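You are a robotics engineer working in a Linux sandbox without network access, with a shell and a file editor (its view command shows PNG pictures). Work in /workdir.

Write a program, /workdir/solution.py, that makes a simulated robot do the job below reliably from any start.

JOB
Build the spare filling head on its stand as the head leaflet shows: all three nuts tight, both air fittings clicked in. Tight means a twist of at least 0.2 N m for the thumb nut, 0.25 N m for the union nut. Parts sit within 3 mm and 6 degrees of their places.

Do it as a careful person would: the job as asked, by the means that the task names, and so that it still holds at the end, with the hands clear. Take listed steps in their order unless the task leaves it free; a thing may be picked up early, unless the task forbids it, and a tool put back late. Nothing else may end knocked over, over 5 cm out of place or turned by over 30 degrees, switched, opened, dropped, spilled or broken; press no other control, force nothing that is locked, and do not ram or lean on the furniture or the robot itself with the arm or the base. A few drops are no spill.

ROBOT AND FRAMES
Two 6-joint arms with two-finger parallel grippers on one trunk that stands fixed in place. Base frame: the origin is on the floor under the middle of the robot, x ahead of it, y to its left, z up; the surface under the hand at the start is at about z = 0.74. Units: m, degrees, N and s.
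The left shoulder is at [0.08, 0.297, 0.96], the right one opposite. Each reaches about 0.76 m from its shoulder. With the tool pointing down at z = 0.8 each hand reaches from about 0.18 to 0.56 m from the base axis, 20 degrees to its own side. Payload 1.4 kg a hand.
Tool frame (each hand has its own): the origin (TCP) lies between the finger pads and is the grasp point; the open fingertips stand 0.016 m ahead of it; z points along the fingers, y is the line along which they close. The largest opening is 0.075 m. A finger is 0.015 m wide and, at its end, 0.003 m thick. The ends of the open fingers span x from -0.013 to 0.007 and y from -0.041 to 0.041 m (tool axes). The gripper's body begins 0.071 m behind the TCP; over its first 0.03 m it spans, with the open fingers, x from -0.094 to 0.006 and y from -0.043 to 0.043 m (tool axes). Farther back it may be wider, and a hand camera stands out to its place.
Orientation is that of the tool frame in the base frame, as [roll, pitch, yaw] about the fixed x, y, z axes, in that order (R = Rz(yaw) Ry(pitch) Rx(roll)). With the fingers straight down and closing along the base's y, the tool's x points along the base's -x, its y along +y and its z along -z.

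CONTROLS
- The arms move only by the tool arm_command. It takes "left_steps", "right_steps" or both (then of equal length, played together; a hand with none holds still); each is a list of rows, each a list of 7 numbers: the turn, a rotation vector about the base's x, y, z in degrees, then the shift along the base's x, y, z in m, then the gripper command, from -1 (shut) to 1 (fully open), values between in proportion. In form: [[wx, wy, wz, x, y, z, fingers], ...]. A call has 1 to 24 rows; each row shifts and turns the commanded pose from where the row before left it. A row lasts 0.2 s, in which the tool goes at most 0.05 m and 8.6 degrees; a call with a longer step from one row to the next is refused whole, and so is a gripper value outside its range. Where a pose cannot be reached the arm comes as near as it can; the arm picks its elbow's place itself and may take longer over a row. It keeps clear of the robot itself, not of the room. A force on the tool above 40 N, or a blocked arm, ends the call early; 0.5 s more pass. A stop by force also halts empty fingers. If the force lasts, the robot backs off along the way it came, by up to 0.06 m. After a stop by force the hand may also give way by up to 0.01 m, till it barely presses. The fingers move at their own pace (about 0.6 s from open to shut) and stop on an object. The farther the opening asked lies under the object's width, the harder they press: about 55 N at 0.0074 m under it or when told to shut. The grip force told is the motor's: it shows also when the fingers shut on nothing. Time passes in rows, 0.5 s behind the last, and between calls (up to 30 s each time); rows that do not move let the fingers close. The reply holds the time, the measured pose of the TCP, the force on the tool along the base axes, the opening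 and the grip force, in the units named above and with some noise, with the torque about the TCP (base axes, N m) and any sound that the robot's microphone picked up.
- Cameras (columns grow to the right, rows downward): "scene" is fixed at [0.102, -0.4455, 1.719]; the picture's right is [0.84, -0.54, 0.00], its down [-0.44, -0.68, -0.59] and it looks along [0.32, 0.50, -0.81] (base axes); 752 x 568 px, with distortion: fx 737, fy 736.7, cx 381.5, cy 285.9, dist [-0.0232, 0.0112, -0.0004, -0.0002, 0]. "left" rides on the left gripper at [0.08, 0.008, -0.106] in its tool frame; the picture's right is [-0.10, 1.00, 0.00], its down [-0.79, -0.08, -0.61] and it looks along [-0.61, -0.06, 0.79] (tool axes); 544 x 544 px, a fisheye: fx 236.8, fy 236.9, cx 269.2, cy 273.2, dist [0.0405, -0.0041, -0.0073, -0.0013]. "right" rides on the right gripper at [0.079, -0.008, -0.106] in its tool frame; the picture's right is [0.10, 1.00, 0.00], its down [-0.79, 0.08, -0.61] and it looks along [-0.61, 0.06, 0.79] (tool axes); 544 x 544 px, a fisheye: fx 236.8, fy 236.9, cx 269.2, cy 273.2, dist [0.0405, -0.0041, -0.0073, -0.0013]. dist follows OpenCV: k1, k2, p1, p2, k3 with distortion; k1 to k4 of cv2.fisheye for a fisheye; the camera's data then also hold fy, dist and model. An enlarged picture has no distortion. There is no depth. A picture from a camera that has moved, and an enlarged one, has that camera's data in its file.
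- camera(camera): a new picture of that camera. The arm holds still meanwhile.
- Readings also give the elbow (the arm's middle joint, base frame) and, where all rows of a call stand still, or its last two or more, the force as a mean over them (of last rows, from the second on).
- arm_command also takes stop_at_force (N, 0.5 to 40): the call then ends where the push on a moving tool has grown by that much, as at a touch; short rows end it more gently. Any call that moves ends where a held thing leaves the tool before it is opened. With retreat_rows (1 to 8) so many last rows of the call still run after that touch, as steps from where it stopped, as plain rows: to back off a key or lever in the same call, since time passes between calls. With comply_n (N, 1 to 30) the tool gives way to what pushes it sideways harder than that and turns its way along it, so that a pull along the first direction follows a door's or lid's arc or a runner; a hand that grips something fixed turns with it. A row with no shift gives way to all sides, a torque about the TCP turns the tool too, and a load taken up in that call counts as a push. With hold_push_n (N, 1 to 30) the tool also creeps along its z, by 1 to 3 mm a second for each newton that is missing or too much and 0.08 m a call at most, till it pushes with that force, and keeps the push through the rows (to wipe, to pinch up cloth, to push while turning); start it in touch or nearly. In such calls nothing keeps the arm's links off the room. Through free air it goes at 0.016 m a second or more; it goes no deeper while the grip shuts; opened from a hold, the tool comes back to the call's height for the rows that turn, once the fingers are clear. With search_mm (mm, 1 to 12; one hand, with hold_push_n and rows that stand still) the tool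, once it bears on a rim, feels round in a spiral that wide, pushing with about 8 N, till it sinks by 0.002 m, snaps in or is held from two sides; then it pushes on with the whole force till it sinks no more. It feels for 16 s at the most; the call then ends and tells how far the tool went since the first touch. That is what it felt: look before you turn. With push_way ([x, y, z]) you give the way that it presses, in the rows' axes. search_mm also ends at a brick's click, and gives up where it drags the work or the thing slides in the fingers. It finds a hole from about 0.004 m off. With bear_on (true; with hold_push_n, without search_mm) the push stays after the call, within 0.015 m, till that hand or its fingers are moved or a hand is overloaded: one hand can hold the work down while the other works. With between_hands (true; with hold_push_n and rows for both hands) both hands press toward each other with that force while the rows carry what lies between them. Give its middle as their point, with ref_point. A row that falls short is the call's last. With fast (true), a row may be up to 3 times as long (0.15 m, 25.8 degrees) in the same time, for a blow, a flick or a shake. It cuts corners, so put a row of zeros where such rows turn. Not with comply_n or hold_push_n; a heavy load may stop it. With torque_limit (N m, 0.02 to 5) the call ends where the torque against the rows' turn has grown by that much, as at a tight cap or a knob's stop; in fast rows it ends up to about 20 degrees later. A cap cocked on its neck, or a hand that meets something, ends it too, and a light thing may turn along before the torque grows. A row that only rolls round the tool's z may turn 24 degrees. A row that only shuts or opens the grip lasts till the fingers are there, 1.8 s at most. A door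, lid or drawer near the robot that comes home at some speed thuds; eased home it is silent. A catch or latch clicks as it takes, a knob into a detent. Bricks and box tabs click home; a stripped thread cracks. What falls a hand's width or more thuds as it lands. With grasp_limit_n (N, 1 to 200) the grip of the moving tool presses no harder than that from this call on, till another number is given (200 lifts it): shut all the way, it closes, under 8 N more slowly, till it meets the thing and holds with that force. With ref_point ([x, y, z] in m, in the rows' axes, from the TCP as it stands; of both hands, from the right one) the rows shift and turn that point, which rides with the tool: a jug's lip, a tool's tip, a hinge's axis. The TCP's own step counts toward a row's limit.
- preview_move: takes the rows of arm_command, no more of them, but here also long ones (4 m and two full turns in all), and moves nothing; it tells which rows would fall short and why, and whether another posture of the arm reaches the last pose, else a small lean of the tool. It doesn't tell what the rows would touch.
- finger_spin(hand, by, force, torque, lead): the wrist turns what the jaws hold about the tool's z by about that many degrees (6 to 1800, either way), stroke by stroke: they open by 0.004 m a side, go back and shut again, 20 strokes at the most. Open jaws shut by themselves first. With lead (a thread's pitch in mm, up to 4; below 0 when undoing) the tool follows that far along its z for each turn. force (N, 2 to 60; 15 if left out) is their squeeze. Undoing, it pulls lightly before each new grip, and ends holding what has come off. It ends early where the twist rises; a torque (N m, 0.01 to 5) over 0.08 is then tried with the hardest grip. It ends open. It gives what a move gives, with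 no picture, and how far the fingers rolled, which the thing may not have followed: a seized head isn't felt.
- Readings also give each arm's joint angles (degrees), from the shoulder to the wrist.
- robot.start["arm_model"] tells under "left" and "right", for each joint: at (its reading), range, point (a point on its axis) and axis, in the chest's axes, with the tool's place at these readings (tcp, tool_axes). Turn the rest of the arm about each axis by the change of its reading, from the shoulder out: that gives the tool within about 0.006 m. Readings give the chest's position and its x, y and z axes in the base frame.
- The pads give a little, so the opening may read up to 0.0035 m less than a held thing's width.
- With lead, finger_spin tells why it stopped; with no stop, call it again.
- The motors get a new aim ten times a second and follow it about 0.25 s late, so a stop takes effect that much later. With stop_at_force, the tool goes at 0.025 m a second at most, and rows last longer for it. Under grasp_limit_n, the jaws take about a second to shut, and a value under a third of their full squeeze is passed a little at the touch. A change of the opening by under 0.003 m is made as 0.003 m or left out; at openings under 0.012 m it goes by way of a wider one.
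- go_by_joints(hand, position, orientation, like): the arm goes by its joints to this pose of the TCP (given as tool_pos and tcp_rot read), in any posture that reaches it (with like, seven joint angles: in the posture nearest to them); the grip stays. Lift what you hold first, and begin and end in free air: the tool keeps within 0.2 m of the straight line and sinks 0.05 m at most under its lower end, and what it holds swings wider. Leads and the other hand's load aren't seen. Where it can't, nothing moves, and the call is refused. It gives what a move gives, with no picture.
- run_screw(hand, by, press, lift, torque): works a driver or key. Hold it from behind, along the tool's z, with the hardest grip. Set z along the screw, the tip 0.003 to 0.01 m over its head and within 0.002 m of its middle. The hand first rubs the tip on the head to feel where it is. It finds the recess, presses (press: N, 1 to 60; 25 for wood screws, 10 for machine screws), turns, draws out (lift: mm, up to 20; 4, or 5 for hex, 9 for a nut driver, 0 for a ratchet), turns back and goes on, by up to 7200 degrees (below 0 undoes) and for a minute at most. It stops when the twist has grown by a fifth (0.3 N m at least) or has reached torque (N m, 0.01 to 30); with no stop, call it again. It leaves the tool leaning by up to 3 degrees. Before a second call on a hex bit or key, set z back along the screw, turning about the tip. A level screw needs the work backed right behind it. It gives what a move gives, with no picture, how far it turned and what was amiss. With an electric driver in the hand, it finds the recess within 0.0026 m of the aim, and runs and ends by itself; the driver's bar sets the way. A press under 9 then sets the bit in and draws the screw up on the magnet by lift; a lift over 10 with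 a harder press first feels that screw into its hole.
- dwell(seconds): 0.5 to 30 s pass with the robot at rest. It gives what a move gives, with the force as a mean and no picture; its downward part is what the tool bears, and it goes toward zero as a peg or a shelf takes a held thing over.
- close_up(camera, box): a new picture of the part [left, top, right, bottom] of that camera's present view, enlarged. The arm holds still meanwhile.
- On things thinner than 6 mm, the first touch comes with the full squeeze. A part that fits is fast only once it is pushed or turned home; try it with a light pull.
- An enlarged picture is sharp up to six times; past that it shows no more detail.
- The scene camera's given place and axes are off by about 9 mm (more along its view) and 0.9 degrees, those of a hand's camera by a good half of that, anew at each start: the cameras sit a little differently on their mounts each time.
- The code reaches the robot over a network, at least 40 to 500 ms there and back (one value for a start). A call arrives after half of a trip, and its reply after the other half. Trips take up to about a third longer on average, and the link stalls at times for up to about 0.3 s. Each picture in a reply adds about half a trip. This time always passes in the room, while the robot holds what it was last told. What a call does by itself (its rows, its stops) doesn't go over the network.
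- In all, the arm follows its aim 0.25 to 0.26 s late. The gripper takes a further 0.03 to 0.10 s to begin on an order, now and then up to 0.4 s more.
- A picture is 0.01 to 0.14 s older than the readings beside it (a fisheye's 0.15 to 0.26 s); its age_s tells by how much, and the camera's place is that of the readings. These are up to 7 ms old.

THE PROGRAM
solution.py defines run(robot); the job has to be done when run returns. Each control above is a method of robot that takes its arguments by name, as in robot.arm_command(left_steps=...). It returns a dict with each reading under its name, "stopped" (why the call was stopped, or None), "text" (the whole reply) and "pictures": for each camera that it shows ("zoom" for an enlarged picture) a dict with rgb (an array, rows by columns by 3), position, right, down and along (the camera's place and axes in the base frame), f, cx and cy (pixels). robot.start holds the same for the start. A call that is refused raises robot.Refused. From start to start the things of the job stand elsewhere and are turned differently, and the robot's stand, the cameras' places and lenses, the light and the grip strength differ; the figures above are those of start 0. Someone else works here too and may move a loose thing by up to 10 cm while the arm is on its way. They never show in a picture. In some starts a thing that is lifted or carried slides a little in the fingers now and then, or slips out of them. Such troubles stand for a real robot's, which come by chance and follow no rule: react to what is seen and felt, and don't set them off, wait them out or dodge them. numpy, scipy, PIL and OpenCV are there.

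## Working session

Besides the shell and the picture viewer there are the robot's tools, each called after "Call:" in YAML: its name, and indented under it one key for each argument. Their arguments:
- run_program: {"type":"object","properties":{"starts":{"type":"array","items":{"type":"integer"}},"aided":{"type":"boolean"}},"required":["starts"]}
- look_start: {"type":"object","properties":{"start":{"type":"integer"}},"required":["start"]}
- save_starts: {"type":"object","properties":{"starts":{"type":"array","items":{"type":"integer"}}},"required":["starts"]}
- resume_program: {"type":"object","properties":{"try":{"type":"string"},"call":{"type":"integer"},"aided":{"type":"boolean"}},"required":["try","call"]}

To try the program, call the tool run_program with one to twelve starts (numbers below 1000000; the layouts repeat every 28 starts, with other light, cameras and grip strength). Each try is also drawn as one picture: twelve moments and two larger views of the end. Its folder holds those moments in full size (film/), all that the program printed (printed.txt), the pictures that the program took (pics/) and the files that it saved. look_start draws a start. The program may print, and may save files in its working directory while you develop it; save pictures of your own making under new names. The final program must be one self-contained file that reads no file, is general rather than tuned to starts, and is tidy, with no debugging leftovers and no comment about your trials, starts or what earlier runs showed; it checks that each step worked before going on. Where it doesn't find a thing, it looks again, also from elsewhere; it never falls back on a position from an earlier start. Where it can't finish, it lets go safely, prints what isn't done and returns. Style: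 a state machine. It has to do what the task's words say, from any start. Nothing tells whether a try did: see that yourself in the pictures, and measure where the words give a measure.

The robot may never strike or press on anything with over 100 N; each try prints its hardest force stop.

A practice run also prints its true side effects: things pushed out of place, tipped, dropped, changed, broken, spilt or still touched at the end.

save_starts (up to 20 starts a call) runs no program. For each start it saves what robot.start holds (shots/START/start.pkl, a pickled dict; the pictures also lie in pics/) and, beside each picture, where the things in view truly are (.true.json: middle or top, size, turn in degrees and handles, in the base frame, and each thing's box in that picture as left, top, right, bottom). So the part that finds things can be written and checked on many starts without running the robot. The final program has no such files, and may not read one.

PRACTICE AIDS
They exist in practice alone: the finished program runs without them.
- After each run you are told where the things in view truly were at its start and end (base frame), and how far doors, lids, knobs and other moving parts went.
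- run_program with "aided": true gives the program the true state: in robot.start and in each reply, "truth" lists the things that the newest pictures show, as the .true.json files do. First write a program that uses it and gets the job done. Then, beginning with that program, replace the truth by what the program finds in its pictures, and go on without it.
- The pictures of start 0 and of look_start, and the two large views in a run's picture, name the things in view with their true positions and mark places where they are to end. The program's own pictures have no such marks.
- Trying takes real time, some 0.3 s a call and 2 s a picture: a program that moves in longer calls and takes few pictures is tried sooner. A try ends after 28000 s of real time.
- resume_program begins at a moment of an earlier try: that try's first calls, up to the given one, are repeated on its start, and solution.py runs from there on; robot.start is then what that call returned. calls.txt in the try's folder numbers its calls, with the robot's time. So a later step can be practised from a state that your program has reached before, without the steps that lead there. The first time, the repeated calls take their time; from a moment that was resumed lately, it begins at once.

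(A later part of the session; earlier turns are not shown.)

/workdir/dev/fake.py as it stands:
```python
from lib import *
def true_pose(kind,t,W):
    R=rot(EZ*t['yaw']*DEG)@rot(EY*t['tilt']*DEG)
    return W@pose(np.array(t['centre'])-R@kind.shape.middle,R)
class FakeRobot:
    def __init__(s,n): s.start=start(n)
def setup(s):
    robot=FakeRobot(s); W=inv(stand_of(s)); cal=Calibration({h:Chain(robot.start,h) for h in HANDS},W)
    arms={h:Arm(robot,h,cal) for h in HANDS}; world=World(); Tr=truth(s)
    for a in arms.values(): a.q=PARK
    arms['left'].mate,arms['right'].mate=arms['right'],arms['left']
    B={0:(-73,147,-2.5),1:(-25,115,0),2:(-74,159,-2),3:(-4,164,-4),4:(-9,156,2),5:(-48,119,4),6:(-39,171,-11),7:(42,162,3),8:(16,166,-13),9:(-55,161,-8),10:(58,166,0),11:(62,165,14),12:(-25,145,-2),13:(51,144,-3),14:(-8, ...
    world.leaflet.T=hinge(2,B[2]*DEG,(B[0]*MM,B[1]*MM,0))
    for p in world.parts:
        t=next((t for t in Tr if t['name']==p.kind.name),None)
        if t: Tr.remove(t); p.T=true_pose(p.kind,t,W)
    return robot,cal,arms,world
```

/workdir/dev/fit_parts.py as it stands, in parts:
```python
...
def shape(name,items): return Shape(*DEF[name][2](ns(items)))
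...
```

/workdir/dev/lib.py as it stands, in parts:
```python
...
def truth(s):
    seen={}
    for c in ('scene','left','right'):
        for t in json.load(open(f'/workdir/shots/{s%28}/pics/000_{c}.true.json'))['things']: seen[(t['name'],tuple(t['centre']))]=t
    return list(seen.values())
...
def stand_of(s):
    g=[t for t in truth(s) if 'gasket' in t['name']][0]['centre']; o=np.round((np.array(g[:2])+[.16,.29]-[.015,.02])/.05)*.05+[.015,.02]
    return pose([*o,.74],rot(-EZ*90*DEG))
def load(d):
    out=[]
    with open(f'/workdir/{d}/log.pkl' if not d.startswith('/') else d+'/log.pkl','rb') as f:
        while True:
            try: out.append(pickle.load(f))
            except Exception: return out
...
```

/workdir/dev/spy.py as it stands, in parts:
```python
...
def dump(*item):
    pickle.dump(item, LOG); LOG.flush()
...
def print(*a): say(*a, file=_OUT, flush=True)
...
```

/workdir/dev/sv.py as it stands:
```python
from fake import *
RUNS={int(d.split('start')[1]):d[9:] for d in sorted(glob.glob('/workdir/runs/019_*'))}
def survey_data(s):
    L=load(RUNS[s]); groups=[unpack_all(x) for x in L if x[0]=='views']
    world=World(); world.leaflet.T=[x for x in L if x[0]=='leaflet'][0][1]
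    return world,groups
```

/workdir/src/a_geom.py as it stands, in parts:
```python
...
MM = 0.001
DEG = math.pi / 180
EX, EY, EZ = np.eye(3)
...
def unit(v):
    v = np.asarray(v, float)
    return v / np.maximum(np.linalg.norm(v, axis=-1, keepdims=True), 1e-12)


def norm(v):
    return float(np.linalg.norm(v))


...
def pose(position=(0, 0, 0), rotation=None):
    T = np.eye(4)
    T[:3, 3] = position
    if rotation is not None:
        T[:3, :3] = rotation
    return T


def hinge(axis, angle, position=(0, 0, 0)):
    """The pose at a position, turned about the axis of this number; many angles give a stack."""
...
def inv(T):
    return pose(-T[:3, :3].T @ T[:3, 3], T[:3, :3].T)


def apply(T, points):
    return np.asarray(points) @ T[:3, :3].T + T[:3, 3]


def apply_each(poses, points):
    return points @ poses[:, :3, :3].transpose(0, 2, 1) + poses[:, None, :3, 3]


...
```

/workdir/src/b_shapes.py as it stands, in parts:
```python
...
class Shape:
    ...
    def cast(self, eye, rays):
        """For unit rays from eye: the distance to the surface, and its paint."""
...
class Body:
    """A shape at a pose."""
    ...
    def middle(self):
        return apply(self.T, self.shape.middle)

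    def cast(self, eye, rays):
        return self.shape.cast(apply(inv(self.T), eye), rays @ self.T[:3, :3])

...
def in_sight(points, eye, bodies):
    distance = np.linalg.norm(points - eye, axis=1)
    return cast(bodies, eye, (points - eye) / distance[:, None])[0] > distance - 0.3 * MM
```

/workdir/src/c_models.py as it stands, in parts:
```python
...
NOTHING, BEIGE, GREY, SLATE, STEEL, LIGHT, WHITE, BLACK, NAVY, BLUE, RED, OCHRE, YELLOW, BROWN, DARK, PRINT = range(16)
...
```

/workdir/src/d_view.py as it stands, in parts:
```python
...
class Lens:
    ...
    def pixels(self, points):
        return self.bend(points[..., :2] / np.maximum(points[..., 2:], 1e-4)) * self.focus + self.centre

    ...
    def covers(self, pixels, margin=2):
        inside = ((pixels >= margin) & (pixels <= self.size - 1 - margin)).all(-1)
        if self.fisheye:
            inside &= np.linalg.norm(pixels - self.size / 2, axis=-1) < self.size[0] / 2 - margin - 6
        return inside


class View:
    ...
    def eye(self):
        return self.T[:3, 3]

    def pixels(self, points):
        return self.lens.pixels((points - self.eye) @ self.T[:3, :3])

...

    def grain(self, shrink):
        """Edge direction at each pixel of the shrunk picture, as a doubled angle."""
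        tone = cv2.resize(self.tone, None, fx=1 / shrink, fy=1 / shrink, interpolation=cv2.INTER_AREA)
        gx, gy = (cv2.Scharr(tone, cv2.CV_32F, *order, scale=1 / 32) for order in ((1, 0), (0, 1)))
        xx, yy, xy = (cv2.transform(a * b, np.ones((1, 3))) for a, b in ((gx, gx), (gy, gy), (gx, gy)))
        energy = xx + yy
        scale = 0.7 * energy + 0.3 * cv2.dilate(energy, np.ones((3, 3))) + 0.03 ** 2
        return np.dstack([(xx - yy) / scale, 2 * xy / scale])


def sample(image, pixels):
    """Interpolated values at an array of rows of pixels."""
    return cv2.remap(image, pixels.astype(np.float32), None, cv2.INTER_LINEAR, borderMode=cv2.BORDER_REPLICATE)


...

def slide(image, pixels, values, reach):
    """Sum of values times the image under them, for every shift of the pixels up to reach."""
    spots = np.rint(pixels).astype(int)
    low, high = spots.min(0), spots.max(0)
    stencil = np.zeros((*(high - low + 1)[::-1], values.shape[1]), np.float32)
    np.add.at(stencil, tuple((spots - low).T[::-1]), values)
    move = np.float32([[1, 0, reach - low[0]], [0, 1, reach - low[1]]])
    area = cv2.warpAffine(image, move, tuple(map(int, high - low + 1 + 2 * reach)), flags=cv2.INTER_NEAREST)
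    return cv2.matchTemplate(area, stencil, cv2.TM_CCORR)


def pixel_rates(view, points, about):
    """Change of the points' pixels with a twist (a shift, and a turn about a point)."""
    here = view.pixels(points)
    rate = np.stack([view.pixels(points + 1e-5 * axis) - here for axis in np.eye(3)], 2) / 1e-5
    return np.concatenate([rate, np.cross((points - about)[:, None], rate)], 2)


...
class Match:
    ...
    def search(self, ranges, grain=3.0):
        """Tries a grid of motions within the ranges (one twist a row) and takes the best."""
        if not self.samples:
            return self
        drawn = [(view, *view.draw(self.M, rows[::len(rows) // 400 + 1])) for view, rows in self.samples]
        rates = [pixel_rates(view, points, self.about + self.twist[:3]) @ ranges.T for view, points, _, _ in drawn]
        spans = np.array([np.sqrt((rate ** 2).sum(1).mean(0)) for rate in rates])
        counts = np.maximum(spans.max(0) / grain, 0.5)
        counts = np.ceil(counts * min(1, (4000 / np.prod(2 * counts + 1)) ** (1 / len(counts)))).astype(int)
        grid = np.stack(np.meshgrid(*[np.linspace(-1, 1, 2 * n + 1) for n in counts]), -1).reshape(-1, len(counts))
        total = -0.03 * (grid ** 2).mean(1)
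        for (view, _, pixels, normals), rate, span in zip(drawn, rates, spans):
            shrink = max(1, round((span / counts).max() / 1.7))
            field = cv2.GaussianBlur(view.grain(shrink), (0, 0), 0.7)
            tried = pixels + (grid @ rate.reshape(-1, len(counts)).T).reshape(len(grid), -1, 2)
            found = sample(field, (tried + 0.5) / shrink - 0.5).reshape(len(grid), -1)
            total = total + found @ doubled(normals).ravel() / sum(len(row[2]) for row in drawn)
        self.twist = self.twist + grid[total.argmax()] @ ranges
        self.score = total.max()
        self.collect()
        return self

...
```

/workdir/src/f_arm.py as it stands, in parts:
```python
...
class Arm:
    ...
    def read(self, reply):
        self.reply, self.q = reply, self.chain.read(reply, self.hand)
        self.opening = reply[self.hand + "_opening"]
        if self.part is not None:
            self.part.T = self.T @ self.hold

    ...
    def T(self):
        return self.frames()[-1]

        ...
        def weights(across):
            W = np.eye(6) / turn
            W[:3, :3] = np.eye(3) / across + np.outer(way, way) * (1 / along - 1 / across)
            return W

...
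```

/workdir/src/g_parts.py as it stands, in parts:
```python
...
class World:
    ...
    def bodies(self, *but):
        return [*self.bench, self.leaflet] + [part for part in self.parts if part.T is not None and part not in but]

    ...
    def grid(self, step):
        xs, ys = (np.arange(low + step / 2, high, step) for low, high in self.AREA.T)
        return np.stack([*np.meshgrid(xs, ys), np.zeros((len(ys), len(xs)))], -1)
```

View /workdir/dev/leaf.png

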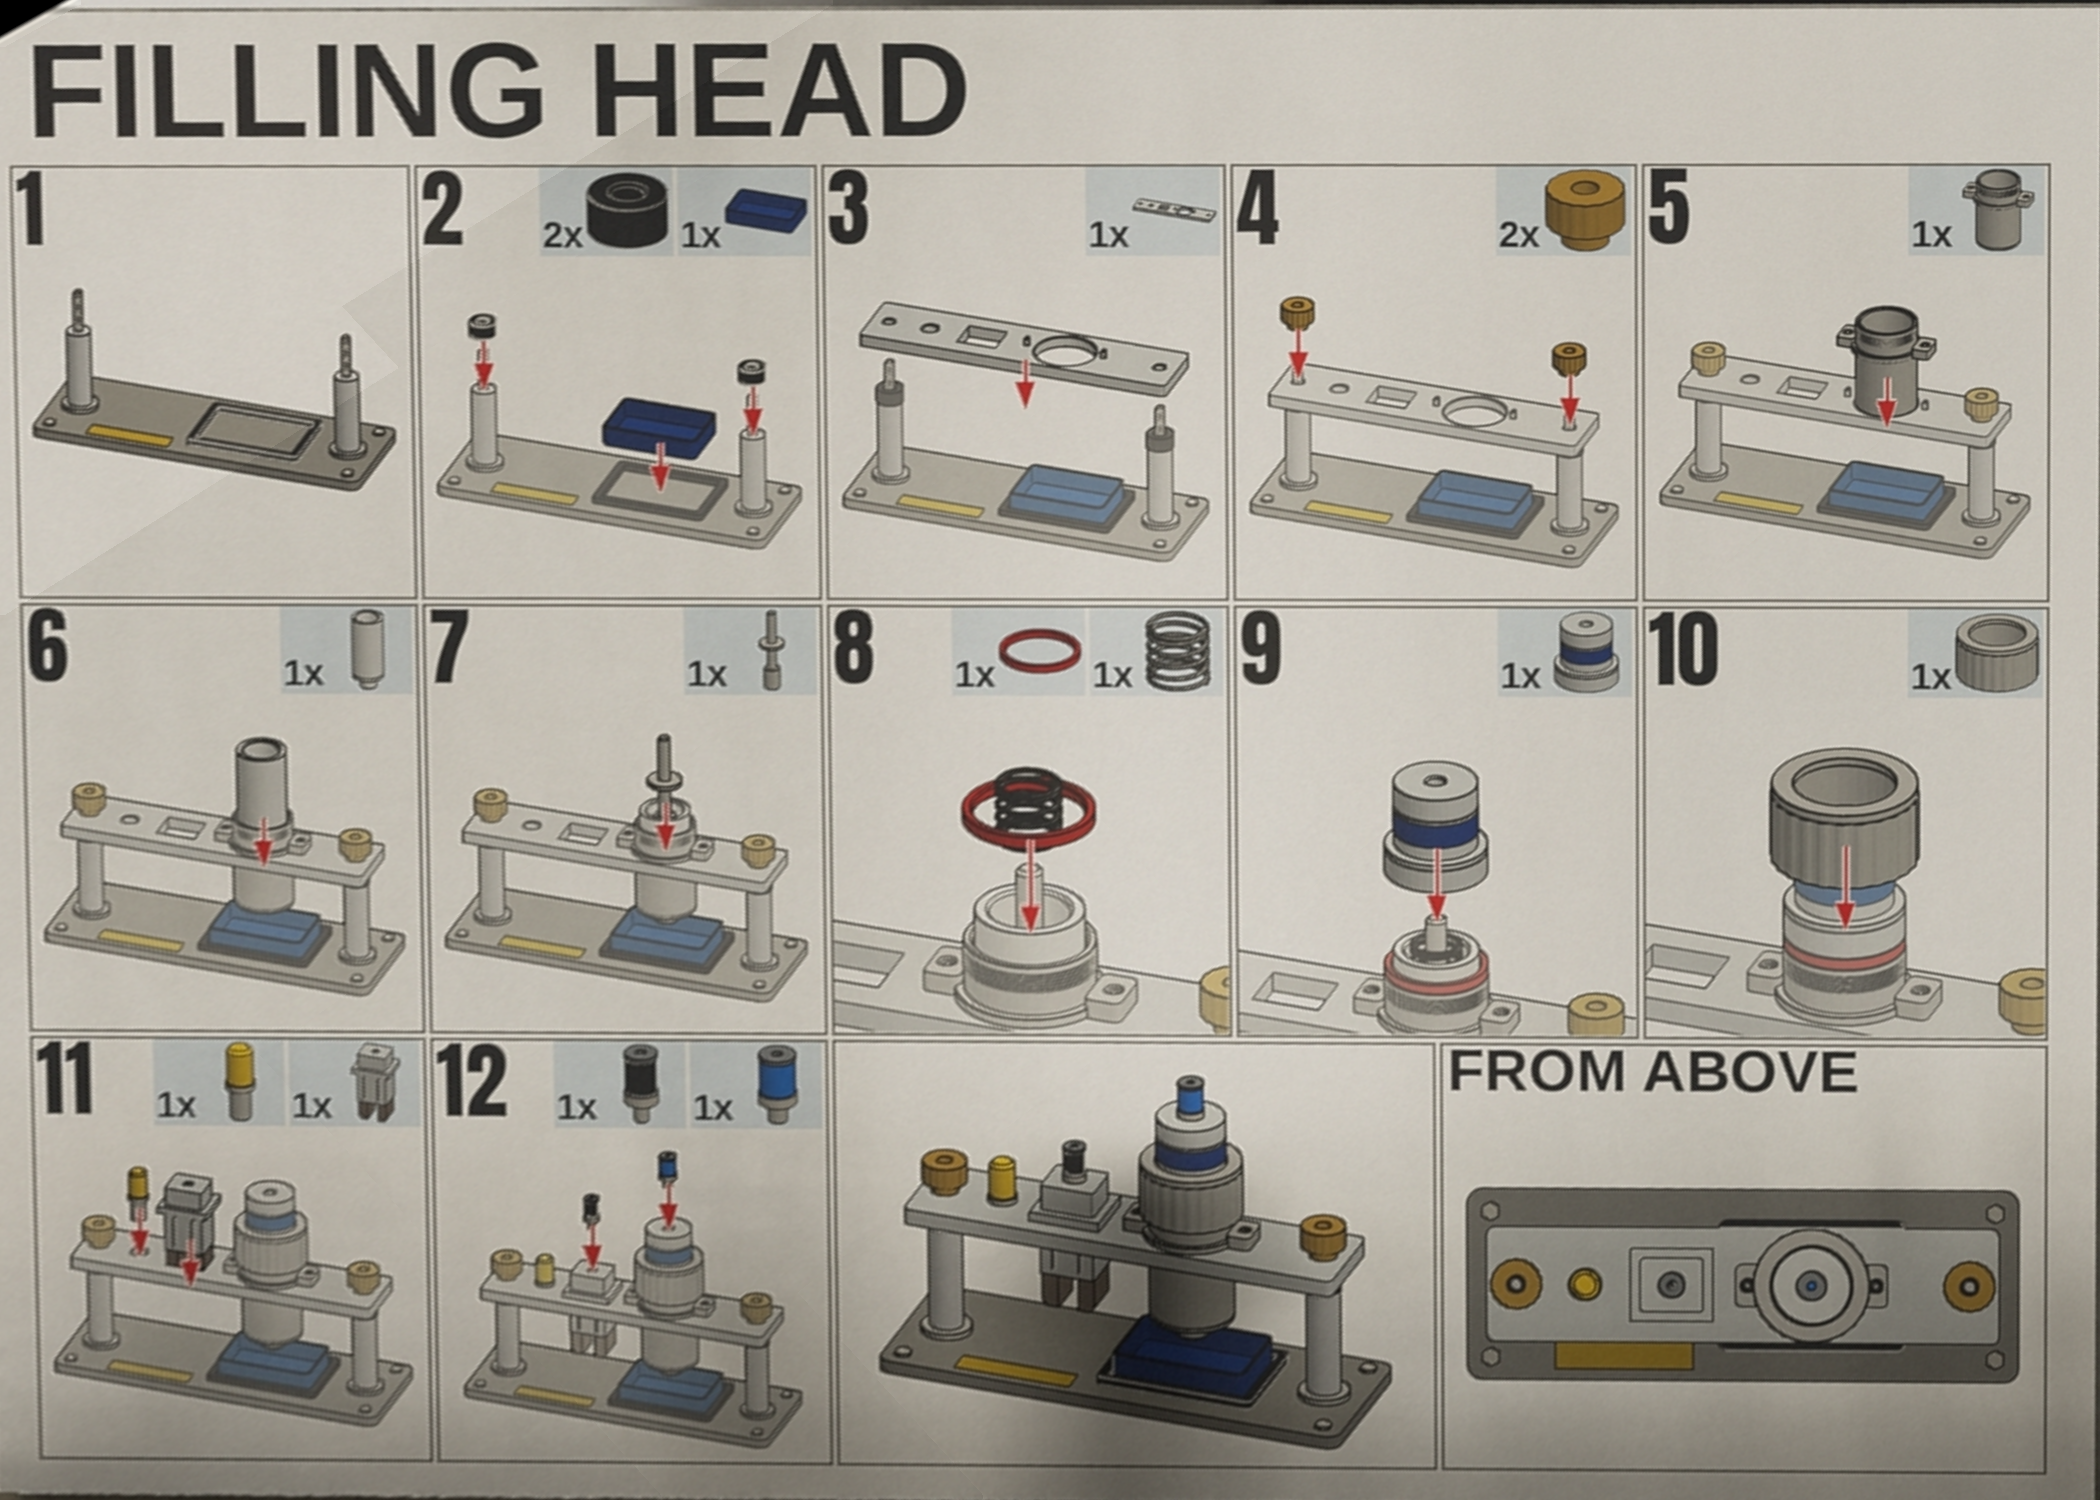

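```bash
cd /workdir && cat > dev/t.py <<'EOF'
from sv import *
s=int(sys.argv[1])
world,groups=survey_data(s)
def chart(views,step=1.5*MM):
    xs=np.arange(-0.46,0.62,step); ys=np.arange(0.36,-0.3,-step)
    P=np.stack([*np.meshgrid(xs,ys),np.zeros((len(ys),len(xs)))],-1)
    best=np.zeros(P.shape[:2]); im=np.zeros((*P.shape[:2],3),np.uint8)
    for v in views:
        px=v.pixels(P); ok=v.lens.covers(px)&(((P-v.eye)@v.T[:3,2])>0.02)
        gy,gx=np.gradient(px,axis=(0,1)); area=abs(gx[...,0]*gy[...,1]-gx[...,1]*gy[...,0])*ok
        take=area>best; best=np.maximum(area,best); im[take]=sample(v.rgb,px)[take]
    return im
ims=[chart(g) for g in groups]
grid(ims,3,'dev/p.png')
EOF
python dev/t.py 12
```

```text
(no output)
```

View /workdir/dev/p.png

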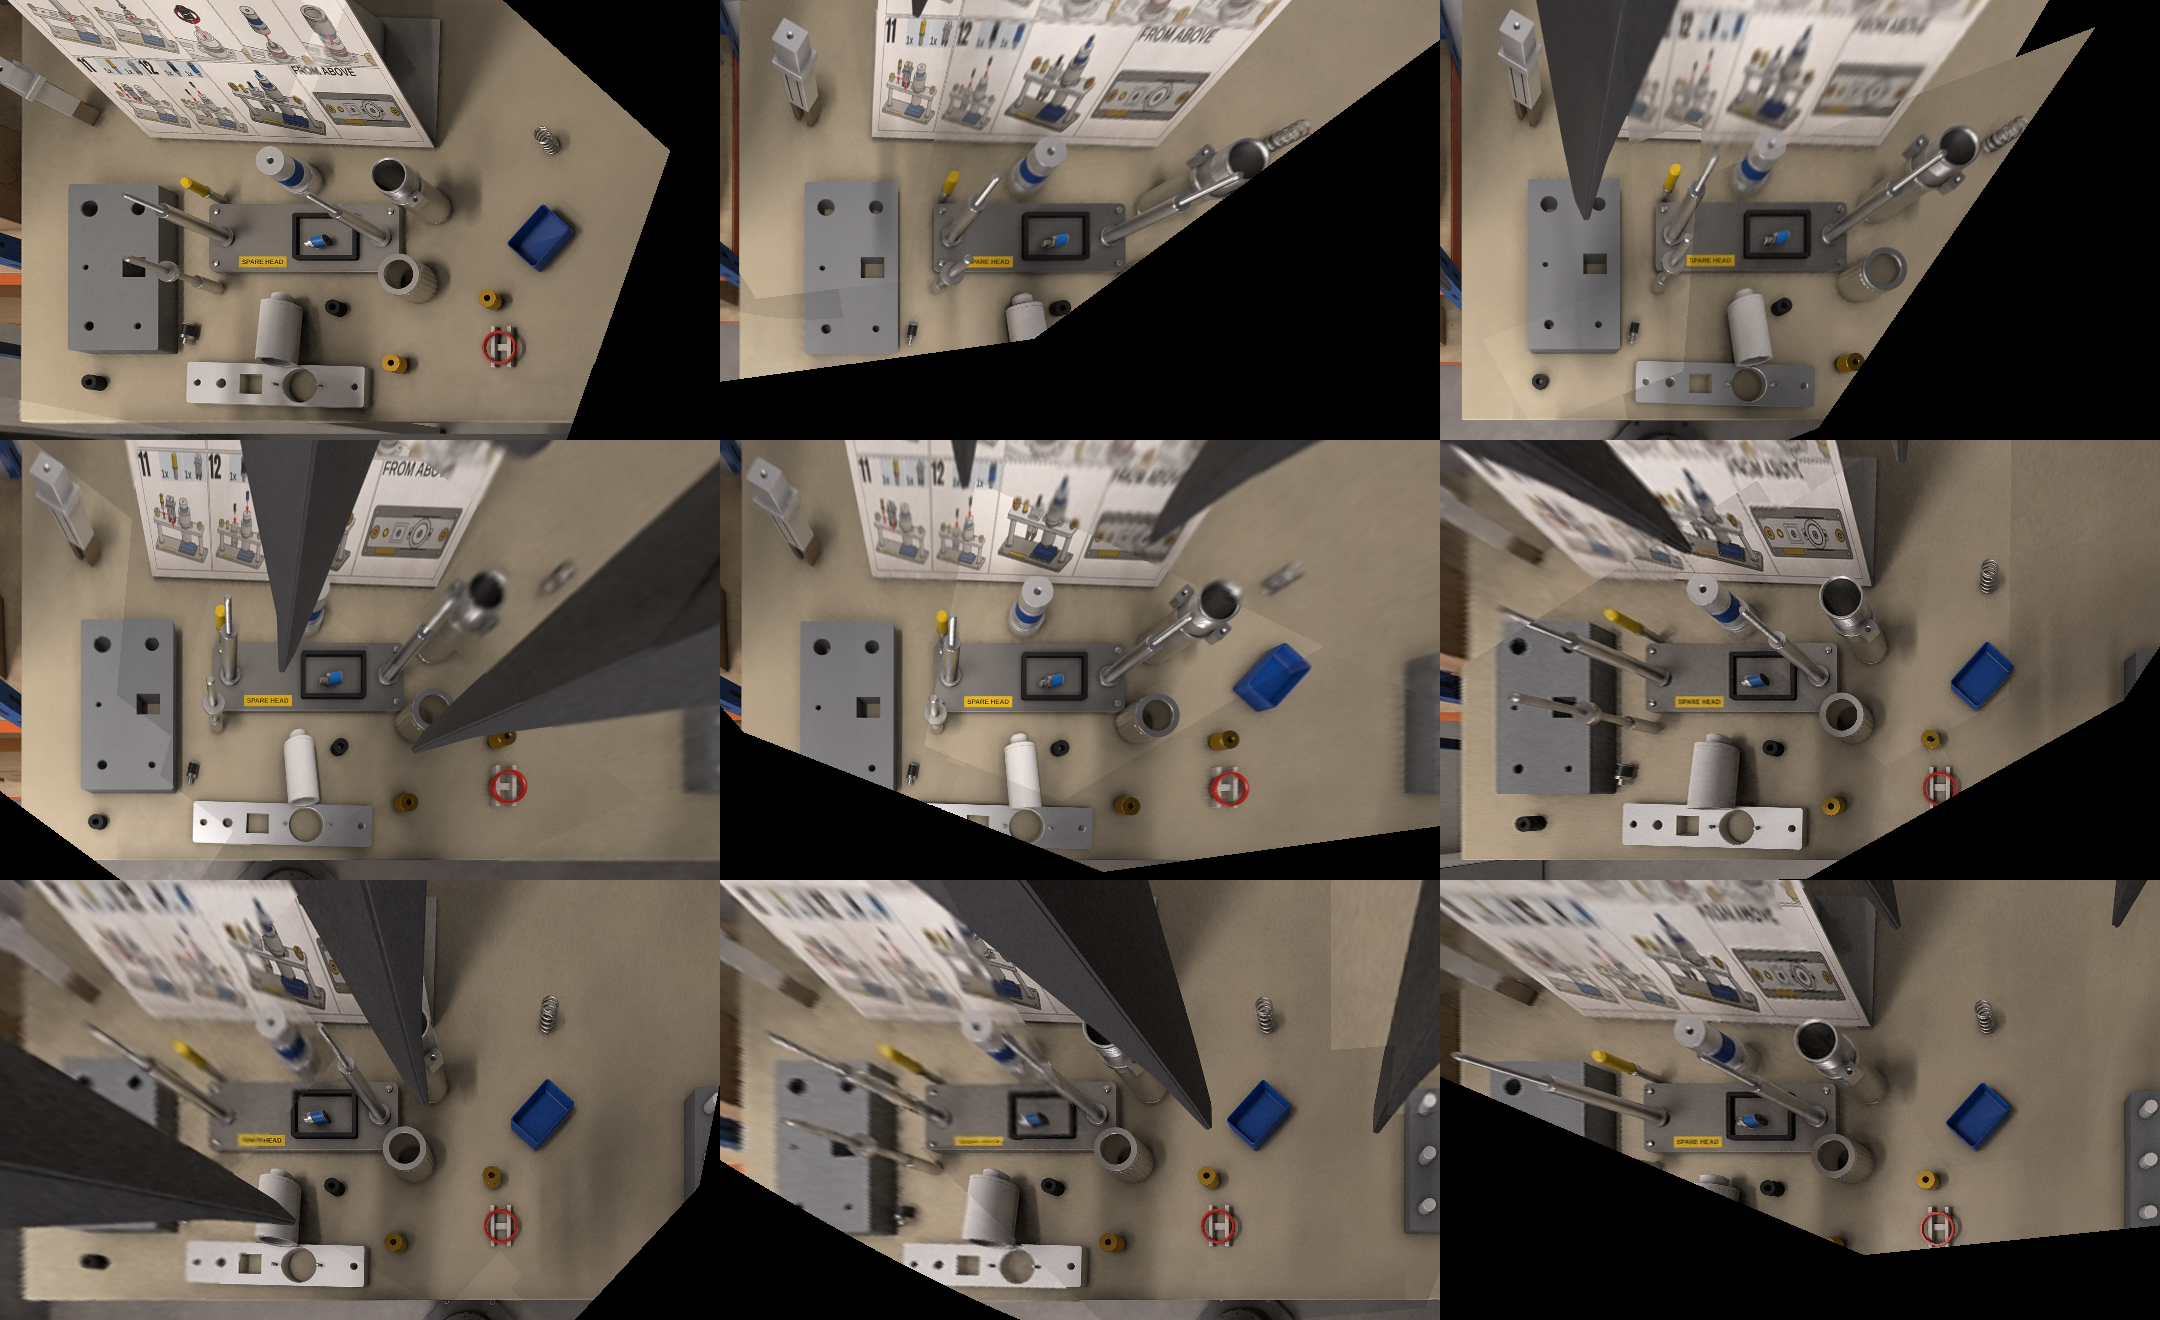

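```bash
cd /workdir && python - <<'EOF'
import re
p='src/d_view.py'; s=open(p).read()
old=s[s.index("    def grain(self, shrink):"):s.index("def sample(image, pixels):")]
new='''
def edge_field(tone, shrink=1):
    """Edge direction at each pixel of a shrunk picture, as a doubled angle."""
    tone = cv2.resize(tone, None, fx=1 / shrink, fy=1 / shrink, interpolation=cv2.INTER_AREA)
    gx, gy = (cv2.Scharr(tone, cv2.CV_32F, *order, scale=1 / 32) for order in ((1, 0), (0, 1)))
    xx, yy, xy = (cv2.transform(a * b, np.ones((1, 3))) for a, b in ((gx, gx), (gy, gy), (gx, gy)))
    energy = xx + yy
    scale = 0.7 * energy + 0.3 * cv2.dilate(energy, np.ones((3, 3))) + 0.03 ** 2
    return np.dstack([(xx - yy) / scale, 2 * xy / scale])


'''
s=s.replace(old,new).replace("view.grain(shrink)","edge_field(view.tone, shrink)")
old=s[s.index("def slide(image"):s.index("def pixel_rates")]
s=s.replace(old,'')
open(p,'w').write(s)
EOF
cat > src/i_find.py <<'EOF'


# --------------------------------------------------------------------------
# Finding the loose parts, however they lie
# --------------------------------------------------------------------------

# Each paint against the bare table: lightness, redness and blueness, then their spreads.
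PAINTS = np.array([[0, 0, 0, 1, 0.3, 0.3]] * 16, np.float32)


def likelihood(colours, paints):
    square = (((colours - PAINTS[paints, :3]) / PAINTS[paints, 3:]) ** 2).sum(-1)
    return (1 + square / 5) ** -4 / PAINTS[:, 3:].prod(1)[paints]


class Chart:
    """The views from one place, projected from there onto the table's plane."""
    STEP, CORNER, SIZE = 1.25 * MM, np.float32([-560 * MM, -320 * MM]), (976, 592)
    OPPONENTS = np.float32([[1 / 3, 1 / 3, 1 / 3], [1, -1, 0], [-0.5, -0.5, 1]])

    def __init__(self, views, bodies):
        self.eye = views[0].eye.astype(np.float32)
        points = self.points()
        self.cover, self.paint = np.zeros(points.shape[:2], np.float32), np.zeros(points.shape[:2], np.uint8)
        self.add([*bodies, *views[0].screens])
        tone, detail = None, np.zeros(points.shape[:2], np.float32)
        for view in views:
            pixels = view.pixels(points).astype(np.float32)
            down, right = np.gradient(pixels, axis=(0, 1))
            fine = np.sqrt(abs(right[..., 0] * down[..., 1] - right[..., 1] * down[..., 0])) * view.lens.covers(pixels, 4)
            layer = sample(view.tone, cv2.resize(pixels, self.SIZE))
            tone = layer if tone is None else tone
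            better = fine > detail
            if better.any():
                layer += np.median((tone[::2, ::2] - layer[::2, ::2])[better][::7], 0)
                cv2.copyTo(layer, cv2.resize(better.astype(np.uint8), self.SIZE), tone)
            detail = np.maximum(detail, fine)
        self.weight = np.clip(cv2.erode(detail, np.ones((3, 3))) - 0.7, 0, 1)
        bare = (self.paint == BEIGE) & (self.weight > 0)
        self.colour = cv2.transform(tone - np.median(tone[::2, ::2][bare], 0), self.OPPONENTS).astype(np.float16)
        self.edges = [cv2.GaussianBlur(edge_field(tone, shrink), (0, 0), 0.7) for shrink in (1, 2)]

    def points(self):
        """The table's points under every second pixel."""
        xs, ys = (low + (np.arange(0, size, 2) + 0.5) * self.STEP for low, size in zip(self.CORNER, self.SIZE))
        return np.stack([*np.meshgrid(xs, ys), np.zeros((len(ys), len(xs)))], -1)

    def add(self, bodies):
        """Notes what these bodies hide, and the paint that they show."""
        rays = unit(self.points() - self.eye)
        depth, paint, _ = (found.reshape(self.cover.shape) for found in cast(bodies, self.eye, rays.reshape(-1, 3)))
        height = self.eye[2] + depth * rays[..., 2]
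        first = height > self.cover - 0.1 * MM
        self.cover[first], self.paint[first] = height[first], paint[first]

    def pixels(self, points):
        stretch = self.eye[2] / np.maximum(self.eye[2] - points[..., 2:], 0.02)
        return (self.eye[:2] + (points[..., :2] - self.eye[:2]) * stretch - self.CORNER) / self.STEP

    def locate(self, points):
        """The pixels of some points, their rows and columns, and how well they are seen."""
        pixels = self.pixels(points)
        columns, rows = (np.clip(pixels[..., k] + 0.5, 0, self.SIZE[k] - 1).astype(np.int32) for k in (0, 1))
        cells = (rows >> 1) * self.cover.shape[1] + (columns >> 1)
        return pixels, (rows, columns), self.weight.take(cells) * (self.cover.take(cells) < points[..., 2] + 3 * MM)

    def colours(self, where):
        """The colours at some rows and columns, and how likely they are without any new thing there."""
        colours = self.colour[where].astype(np.float32)
        return colours, likelihood(colours, self.paint[where[0] >> 1, where[1] >> 1])
EOF
cat > dev/paints.py <<'EOF'
from sv import *
NAMES='NOTHING BEIGE GREY SLATE STEEL LIGHT WHITE BLACK NAVY BLUE RED OCHRE YELLOW BROWN DARK PRINT'.split()
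def with_truth(s,world):
    W=inv(stand_of(s)); Tr=truth(s)
    for p in world.parts:
        t=next((t for t in Tr if t['name']==p.kind.name),None)
        if t:
            Tr.remove(t)
            if t['tilt']<3: p.T=true_pose(p.kind,t,W)
if __name__=='__main__':
    D={}; rng=np.random.default_rng(0)
    for s in RUNS:
        world,groups=survey_data(s); with_truth(s,world); t0=time.time()
        if os.path.exists(f'dev/found/{s}.pkl'):
            for p,T in zip(world.parts,pickle.load(open(f'dev/found/{s}.pkl','rb'))): p.T=T
        for g in groups:
            c=Chart(g,world.bodies()); B=world.bodies()
            rays=unit(c.points()-c.eye); which=cast(B+g[0].screens,c.eye,rays.reshape(-1,3))[2].reshape(c.cover.shape)
            for i,b in enumerate(B):
                for k in np.unique(c.paint[which==i]):
                    m=(which==i)&(c.paint==k)&(c.weight>0.5); col=c.colour[::2,::2][m].astype(float)
                    if len(col): D.setdefault((k,next(n for n,v in globals().items() if v is b.shape)),[]).append(col[rng.permutation(len(col))[:300]])
        print(s,time.time()-t0)
    pickle.dump(D,open('dev/paints.pkl','wb'))
    for (k,n),v in sorted(D.items()):
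        a=np.vstack(v); m=np.median(a,0); print(NAMES[k],n,len(a),m,1.48*np.median(abs(a-m),0),a.std(0))
EOF
python dev/paints.py
```

```text
1 3.3891103267669678
11 3.08908748626709
12 3.2175052165985107
15 2.875664710998535
16 2.9534659385681152
18 2.2426278591156006
2 3.0868747234344482
3 2.574090003967285
4 3.383687973022461
5 3.338764190673828
7 2.6886465549468994
9 2.9534835815429688
BEIGE TABLE 29100 [-0. -0.  0.] [0.11 0.01 0.01] [0.17 0.03 0.06]
GREY STAND 28800 [-0.27 -0.04  0.12] [0.2  0.01 0.02] [0.2  0.05 0.08]
SLATE BLUE_FITTING 219 [-0.   -0.08  0.19] [0.15 0.01 0.02] [0.25 0.13 0.16]
SLATE HOLDER 24473 [-0.02 -0.08  0.19] [0.08 0.01 0.01] [0.28 0.02 0.04]
STEEL BLUE_FITTING 55 [-0.68 -0.02  0.04] [0.43 0.02 0.06] [0.37 0.05 0.11]
STEEL PHOTO_EYE 2466 [-0.25  0.   -0.  ] [0.18 0.01 0.02] [0.21 0.02 0.15]
STEEL PLATE 975 [-0.08 -0.06  0.15] [0.25 0.01 0.02] [0.24 0.02 0.03]
STEEL POST 48724 [-0.2  -0.04  0.12] [0.21 0.02 0.05] [0.24 0.02 0.06]
STEEL SPRING 13575 [-0.24 -0.03  0.09] [0.23 0.02 0.04] [0.22 0.02 0.04]
STEEL STAND 4516 [-0.2  -0.04  0.12] [0.29 0.01 0.02] [0.27 0.01 0.03]
STEEL STEM 15805 [-0.13 -0.03  0.09] [0.18 0.03 0.07] [0.2  0.02 0.06]
STEEL UNION_NUT 23440 [-0.3  -0.01  0.02] [0.22 0.02 0.05] [0.26 0.03 0.07]
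STEEL VALVE_BODY 22192 [-0.23 -0.02  0.06] [0.15 0.03 0.08] [0.2  0.02 0.06]
LIGHT CAP_GRIPPER 19840 [-0.02 -0.05  0.15] [0.23 0.02 0.05] [0.24 0.02 0.06]
LIGHT CYLINDER 20751 [-0.05 -0.05  0.15] [0.18 0.03 0.05] [0.2  0.03 0.08]
LIGHT LINER 6493 [-0.22 -0.06  0.16] [0.24 0.01 0.01] [0.25 0.01 0.01]
LIGHT PLATE 26031 [ 0.11 -0.06  0.17] [0.37 0.01 0.02] [0.29 0.02 0.04]
LIGHT REST 12805 [-0.   -0.02  0.09] [0.33 0.02 0.04] [0.3  0.16 0.09]
WHITE LINER 13236 [ 0.28 -0.06  0.16] [0.22 0.01 0.02] [0.26 0.02 0.03]
BLACK BUFFER 12901 [-0.96 -0.05  0.14] [0.31 0.02 0.04] [0.35 0.02 0.05]
BLACK STAND 28131 [-0.97 -0.05  0.16] [0.23 0.01 0.03] [0.26 0.02 0.03]
NAVY CYLINDER 6392 [-0.58 -0.26  0.63] [0.17 0.17 0.26] [0.23 0.14 0.23]
NAVY DISH 18096 [-0.63 -0.44  0.86] [0.16 0.16 0.16] [0.2  0.18 0.23]
BLUE BLUE_FITTING 227 [-0.83 -0.5   0.75] [0.23 0.27 0.23] [0.24 0.25 0.24]
RED GASKET 8614 [-0.45  0.71 -0.31] [0.19 0.33 0.17] [0.23 0.32 0.16]
OCHRE THUMB_NUT 18102 [-0.57  0.14 -0.64] [0.21 0.03 0.13] [0.24 0.04 0.19]
YELLOW PHOTO_EYE 5220 [-0.26  0.08 -1.02] [0.26 0.03 0.33] [0.22 0.04 0.35]
YELLOW STAND 14459 [-0.19  0.09 -0.9 ] [0.18 0.03 0.23] [0.2  0.03 0.27]
BROWN CAP_GRIPPER 6998 [-0.63  0.06 -0.06] [0.21 0.02 0.04] [0.23 0.03 0.04]
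DARK BLUE_FITTING 17 [-0.44 -0.24  0.44] [0.2  0.22 0.27] [0.22 0.15 0.19]
DARK THUMB_NUT 1295 [-1.21  0.18 -0.45] [0.31 0.05 0.16] [0.37 0.05 0.16]
DARK VALVE_BODY 15428 [-0.82 -0.04  0.12] [0.25 0.02 0.04] [0.31 0.02 0.04]
PRINT LEAFLET 23976 [ 0.18 -0.04  0.12] [0.3  0.02 0.03] [0.31 0.04 0.09]
```

```bash
cd /workdir && python - <<'EOF'
p='src/i_find.py'; s=open(p).read()
s=s.replace('''PAINTS = np.array([[0, 0, 0, 1, 0.3, 0.3]] * 16, np.float32)''','''PAINTS = np.float32([row for _, row in sorted({
    NOTHING: (-0.4, 0, 0.05, 0.6, 0.1, 0.2), BEIGE: (-0.05, 0, 0, 0.2, 0.018, 0.022),
    GREY: (-0.27, -0.04, 0.12, 0.2, 0.018, 0.025), SLATE: (-0.08, -0.08, 0.19, 0.22, 0.02, 0.025),
    STEEL: (-0.22, -0.03, 0.08, 0.3, 0.025, 0.06), LIGHT: (0.03, -0.055, 0.15, 0.3, 0.02, 0.04),
    WHITE: (0.28, -0.06, 0.16, 0.26, 0.02, 0.03), BLACK: (-1, -0.05, 0.14, 0.27, 0.025, 0.04),
    NAVY: (-0.62, -0.38, 0.78, 0.22, 0.16, 0.2), BLUE: (-0.4, -0.6, 0.8, 0.3, 0.25, 0.25),
    RED: (-0.45, 0.75, -0.33, 0.25, 0.27, 0.17), OCHRE: (-0.55, 0.15, -0.64, 0.26, 0.04, 0.16),
    YELLOW: (-0.22, 0.085, -0.95, 0.25, 0.035, 0.27), BROWN: (-0.63, 0.06, -0.06, 0.23, 0.03, 0.04),
    DARK: (-0.85, -0.04, 0.12, 0.35, 0.03, 0.06), PRINT: (0.1, -0.04, 0.12, 0.35, 0.025, 0.045)}.items())])''')
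s+='''

class Template:
    """Edge and paint samples of a kind of part, as seen from all round."""
    COUNT = 64

    def __init__(self, kind):
        self.kind, shape, random = kind, kind.shape, np.random.default_rng(0)
        share = (np.arange(120 if kind.folds else 18) + 0.5) / (120 if kind.folds else 18)
        polar, turn = (np.arccos(1 - 2 * share), np.arange(120) * 2.39996) if kind.folds else (share * math.pi, 0)
        self.looks = np.stack([np.sin(polar) * np.cos(turn), np.sin(polar) * np.sin(turn), np.cos(polar)], 1)
        edges, spots, paints = [], [], []
        for look in self.looks:
            eye = shape.middle + 0.45 * look
            rows = shape.edges(eye, shape.radius / 12)
            rows = rows[in_sight(rows[:, :3], eye, [Body(shape, pose())])]
            length = np.linalg.norm(np.cross(rows[:, 3:], look), axis=1).cumsum()
            edges.append(rows[np.searchsorted(length, np.linspace(0, length[-1], self.COUNT, endpoint=False))])
            rays = unit(random.uniform(shape.low, shape.high, (12 * self.COUNT, 3)) - eye)
            depth, paint = shape.cast(eye, rays)
            met = np.resize(np.flatnonzero(np.isfinite(depth)), self.COUNT)
            spots.append(eye + rays[met] * depth[met, None])
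            paints.append(paint[met])
        self.edges, self.spots, self.paints = np.float32(edges), np.float32(spots), np.array(paints)

    def agreement(self, chart, poses, rough):
        """For each pose, the sums of how well edges and paints agree with a chart, and of their weights."""
        poses, some = np.float32(poses), slice(None, None, 3 if rough else 1)
        look = np.einsum("pij,pi->pj", poses[:, :3, :3], chart.eye - poses[:, :3, 3]) - self.kind.shape.middle
        if not self.kind.folds:
            poses = poses @ np.float32(hinge(2, np.arctan2(look[:, 1], look[:, 0])))
            look[:, 0] = np.hypot(look[:, 0], look[:, 1])
        nearest = (look @ self.looks.T).argmax(1)
        rows = self.edges[nearest, some]
        points, along = apply_each(poses, rows[..., :3]), rows[..., 3:] @ poses[:, :3, :3].transpose(0, 2, 1)
        pixels, _, edge_weight = chart.locate(points)
        to = points - chart.eye
        x, y = (along[..., k] * to[..., 2] - to[..., k] * along[..., 2] for k in (0, 1))
        field = sample(chart.edges[rough], (pixels + 0.5) / (1 + rough) - 0.5)
        edge = (field[..., 0] * (y * y - x * x) - field[..., 1] * 2 * x * y) / (x * x + y * y + 1e-12)
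        _, where, paint_weight = chart.locate(apply_each(poses, self.spots[nearest, some]))
        colours, plain = chart.colours(where)
        painted = likelihood(colours, self.paints[nearest, some])
        paint = (painted - plain - 1) / (painted + plain + 1)
        return np.stack([edge * edge_weight, paint * paint_weight, edge_weight, paint_weight]).mean(2)

    def marks(self, charts, poses, rough=False):
        sums, middles = np.zeros((4, len(poses))), apply_each(poses, self.kind.shape.middle[None])[:, 0]
        for chart in charts:
            near = np.flatnonzero(chart.locate(middles)[2] > 0.2)
            for batch in np.array_split(near, 1 + len(near) // 1500) if len(near) else ():
                sums[:, batch] += self.agreement(chart, poses[batch], rough)
        return sums[:2] / (sums[2:] + 0.4)

    def scores(self, charts, poses, rough=False):
        return np.array([1, 0.4]) @ self.marks(charts, poses, rough)


class Finder:
    def __init__(self, world):
        self.world, self.random = world, np.random.default_rng(0)
        self.template = functools.cache(Template)
        self.charts = []

    def places(self, step, bodies):
        """Points on the known surfaces over which the charts show something unknown."""
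        cells = self.world.grid(step).reshape(-1, 3)
        places = []
        for roof in (0.05, 0.3):
            below = [body for body in bodies if apply(body.T, body.shape.corners)[:, 2].min() < roof]
            height = 100 + cast(below, EZ * 100, unit(cells - EZ * 100))[0] * unit(cells - EZ * 100)[:, 2]
            places.append((cells + EZ * height[:, None])[(height < roof) & (height > 0.05 * len(places) - MM)])
        places = np.vstack(places)
        odd, seen = np.zeros((2, len(places)))
        for chart in self.charts:
            _, where, weight = chart.locate(places + EZ * 6 * MM)
            odd, seen = odd + weight * (chart.colours(where)[1] < 1500), seen + weight
        return places[odd > 0.45 * seen + 0.1]

    def seeds(self, kind, rests, bodies):
        """The most promising poses of a kind of part, from a coarse grid."""
        step = max(4 * MM, kind.shape.radius / 11)
        places, template, poses, scores = self.places(step, bodies), self.template(kind), [], []
        for rest in rests:
            period = 2 * math.pi / ((kind.folds or 1000) if abs(rest[2, 2]) > 0.99 else 1)
            for turn in np.linspace(0, period, math.ceil(period / (15 * DEG)), endpoint=False):
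                tried = np.tile(hinge(2, turn) @ rest, (len(places), 1, 1))
                tried[:, :3, 3] += places
                score = template.scores(self.charts, tried, True)
                best = np.argsort(-score)[:40]
                poses, scores = poses + list(tried[best]), scores + list(score[best])
        poses, scores, chosen = np.reshape(poses, (-1, 4, 4)), np.array(scores), []
        ends = apply_each(poses, kind.shape.corners[[0, -1]] * ([1, 1, 1] if kind.folds else EZ))
        while len(chosen) < 14 and np.isfinite(scores).any():
            chosen.append(scores.argmax())
            scores[np.linalg.norm(ends - ends[chosen[-1]], axis=2).max(1) < 2.5 * step] = -np.inf
        return poses[chosen]

    def climb(self, kind, poses, size, free):
        """Improves poses by random steps of about this size: along the table, or in all ways if free."""
        template, count = self.template(kind), 16
        scale = np.array([1, 1, 0.6 * free, *np.array([free, free, 1]) * 1.3 / kind.shape.radius])
        for share in np.geomspace(size, 0.4 * MM, 14 if free else 9):
            steps = self.random.normal(size=(len(poses), count, 6)) * scale * share
            steps[:, 0] = 0
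            tried = np.repeat(poses, count, 0)
            middles = apply_each(tried, kind.shape.middle[None])[:, 0] + steps[..., :3].reshape(-1, 3)
            tried[:, :3, :3] = Rotation.from_rotvec(steps[..., 3:].reshape(-1, 3)).as_matrix() @ tried[:, :3, :3]
            tried[:, :3, 3] = middles - tried[:, :3, :3] @ kind.shape.middle
            scores = template.scores(self.charts, tried).reshape(-1, count)
            poses = tried[np.arange(len(poses)) * count + scores.argmax(1)]
        order = np.argsort(-scores.max(1))
        return poses[order], scores.max(1)[order]
'''
open(p,'w').write(s)
EOF
cat > dev/det0.py <<'EOF'
from paints import *
F=Finder(None)
for s in map(int,sys.argv[1:]):
    world,groups=survey_data(s); F.world=world; B=world.bodies()
    F.charts=[Chart(g,B) for g in groups]; print(s,len(F.places(4*MM,B)))
    Tr=truth(s); W=inv(stand_of(s))
    for kind in dict.fromkeys(p.kind for p in world.parts):
        t0=time.time(); F.template(kind); t1=time.time()
        seeds=F.seeds(kind,kind.rests[:1+kind.click],B); t2=time.time()
        P,sc=F.climb(kind,seeds,max(3*MM,kind.shape.radius/12),False); t3=time.time()
        C=[apply(W,t['centre']) for t in Tr if t['name']==kind.name]; m=F.template(kind).marks(F.charts,P)
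        d=np.array([min([norm(apply(T,kind.shape.middle)-c) for c in C] or [9]) for T in P])/MM
        far=[i for i in range(len(P)) if (d[i]>10 if C else norm(P[i][:3,3]-P[0][:3,3])>0.04)][:1]
        print('%-18s'%kind.name,' | '.join('%.2f (%.2f %.2f) d %.1f'%(sc[i],*m[:,i],d[i]) for i in [0]+far),[t['tilt'] for t in Tr if t['name']==kind.name],'%.1f %.1f %.1f'%(t1-t0,t2-t1,t3-t2))
EOF
OMP_NUM_THREADS=1 python dev/det0.py 12 7
```

```text
12 9070
buffer             0.85 (0.52 0.82) d 0.4 | 0.42 (0.18 0.61) d 179.5 [0, 0] 0.0 0.3 0.1
drip dish          0.84 (0.52 0.80) d 1.3 [0] 0.1 2.3 0.2
carrier plate      0.79 (0.45 0.85) d 0.5 | 0.33 (0.24 0.22) d 69.4 [0] 0.2 0.8 0.1
thumb nut          0.84 (0.52 0.81) d 0.6 [0, 0] 0.0 0.3 0.1
valve body         0.36 (0.15 0.51) d 537.5 | 0.36 (0.15 0.51) d 537.5 [0] 0.2 1.4 0.1
nozzle liner       0.25 (0.13 0.30) d 97.5 | 0.25 (0.13 0.30) d 97.5 [83] 0.0 0.2 0.1
valve stem         0.38 (0.14 0.60) d 331.1 | 0.38 (0.14 0.60) d 331.1 [0] 0.0 0.2 0.1
valve gasket       0.80 (0.54 0.65) d 0.8 | 0.71 (0.43 0.70) d 12.2 [0] 0.0 0.3 0.1
valve spring       0.47 (0.11 0.92) d 453.2 | 0.47 (0.11 0.92) d 453.2 [0] 0.0 0.3 0.1
air cylinder       0.62 (0.37 0.62) d 0.7 | 0.30 (0.13 0.41) d 259.7 [0] 0.0 0.3 0.1
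union nut          0.46 (0.42 0.12) d 0.6 | 0.42 (0.09 0.81) d 189.8 [0] 0.0 0.3 0.1
photo eye          0.60 (0.38 0.54) d 1.4 | 0.16 (0.14 0.05) d 438.3 [0] 0.0 0.3 0.1
cap gripper        0.57 (0.32 0.64) d 1.6 | 0.28 (0.09 0.48) d 455.6 [0] 0.3 2.2 0.1
black air fitting  0.47 (0.20 0.68) d 9000.0 | 0.44 (0.18 0.65) d 9000.0 [] 0.0 6.1 0.2
blue air fitting   0.31 (0.06 0.63) d 95.7 | 0.31 (0.06 0.63) d 95.7 [91] 0.0 6.1 0.1
7 9597
buffer             0.92 (0.57 0.86) d 0.6 | 0.47 (0.26 0.54) d 133.6 [0, 0] 0.0 0.3 0.1
drip dish          0.87 (0.59 0.72) d 0.6 [0] 0.0 2.1 0.1
carrier plate      0.84 (0.50 0.86) d 0.5 | 0.30 (0.15 0.37) d 609.9 [0] 0.0 0.7 0.1
thumb nut          0.93 (0.59 0.84) d 0.8 [0, 0] 0.0 0.3 0.1
valve body         0.29 (0.08 0.53) d 712.8 | 0.29 (0.08 0.53) d 712.8 [0] 0.0 1.3 0.2
nozzle liner       0.84 (0.48 0.90) d 0.5 | 0.31 (0.09 0.56) d 430.3 [0] 0.0 0.2 0.1
valve stem         0.47 (0.15 0.81) d 165.0 | 0.47 (0.15 0.81) d 165.0 [0] 0.0 0.2 0.1
valve gasket       0.75 (0.51 0.61) d 3.6 | 0.59 (0.37 0.56) d 13.2 [0] 0.0 0.3 0.1
valve spring       0.64 (0.34 0.74) d 0.3 | 0.47 (0.12 0.88) d 125.1 [0] 0.0 0.3 0.2
air cylinder       0.74 (0.44 0.73) d 1.2 | 0.27 (0.13 0.35) d 826.6 [0] 0.0 0.3 0.1
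union nut          0.59 (0.48 0.28) d 0.8 | 0.43 (0.11 0.80) d 131.0 [0] 0.0 0.3 0.1
photo eye          0.61 (0.43 0.45) d 0.4 | 0.11 (0.06 0.12) d 619.9 [0] 0.0 0.3 0.1
cap gripper        0.65 (0.41 0.59) d 0.7 | 0.43 (0.12 0.75) d 242.1 [0] 0.0 1.9 0.2
black air fitting  0.48 (0.15 0.81) d 9000.0 | 0.47 (0.21 0.65) d 9000.0 [] 0.0 4.8 0.2
blue air fitting   0.53 (0.44 0.23) d 0.5 | 0.29 (0.17 0.30) d 251.0 [0] 0.0 4.9 0.2
```

```bash
cd /workdir && cat > dev/t.py <<'EOF'
from sv import *
s=int(sys.argv[1])
world,groups=survey_data(s); F=Finder(world); B=world.bodies()
F.charts=[Chart(g,B) for g in groups]
ims=[]
for c in [F.charts[i] for i in (0,2,4,5)]:
    rr,cc=np.mgrid[:592,:976]; col,pl=c.colours((rr,cc)); w=cv2.resize(c.weight,c.SIZE)
    a=np.clip(128+col[...,2]*800,0,255); b=np.clip(np.log10(pl+1)/4.2*255,0,255)
    ims+=[cv2.resize(np.dstack([x,x*(0.5+w/2),x*(0.5+w/2)])[::-1].astype(np.uint8),None,fx=0.7,fy=0.7,interpolation=cv2.INTER_AREA) for x in (a,b)]
grid(ims,2,'dev/p.png')
EOF
python dev/t.py 12
```

```text
(no output)
```

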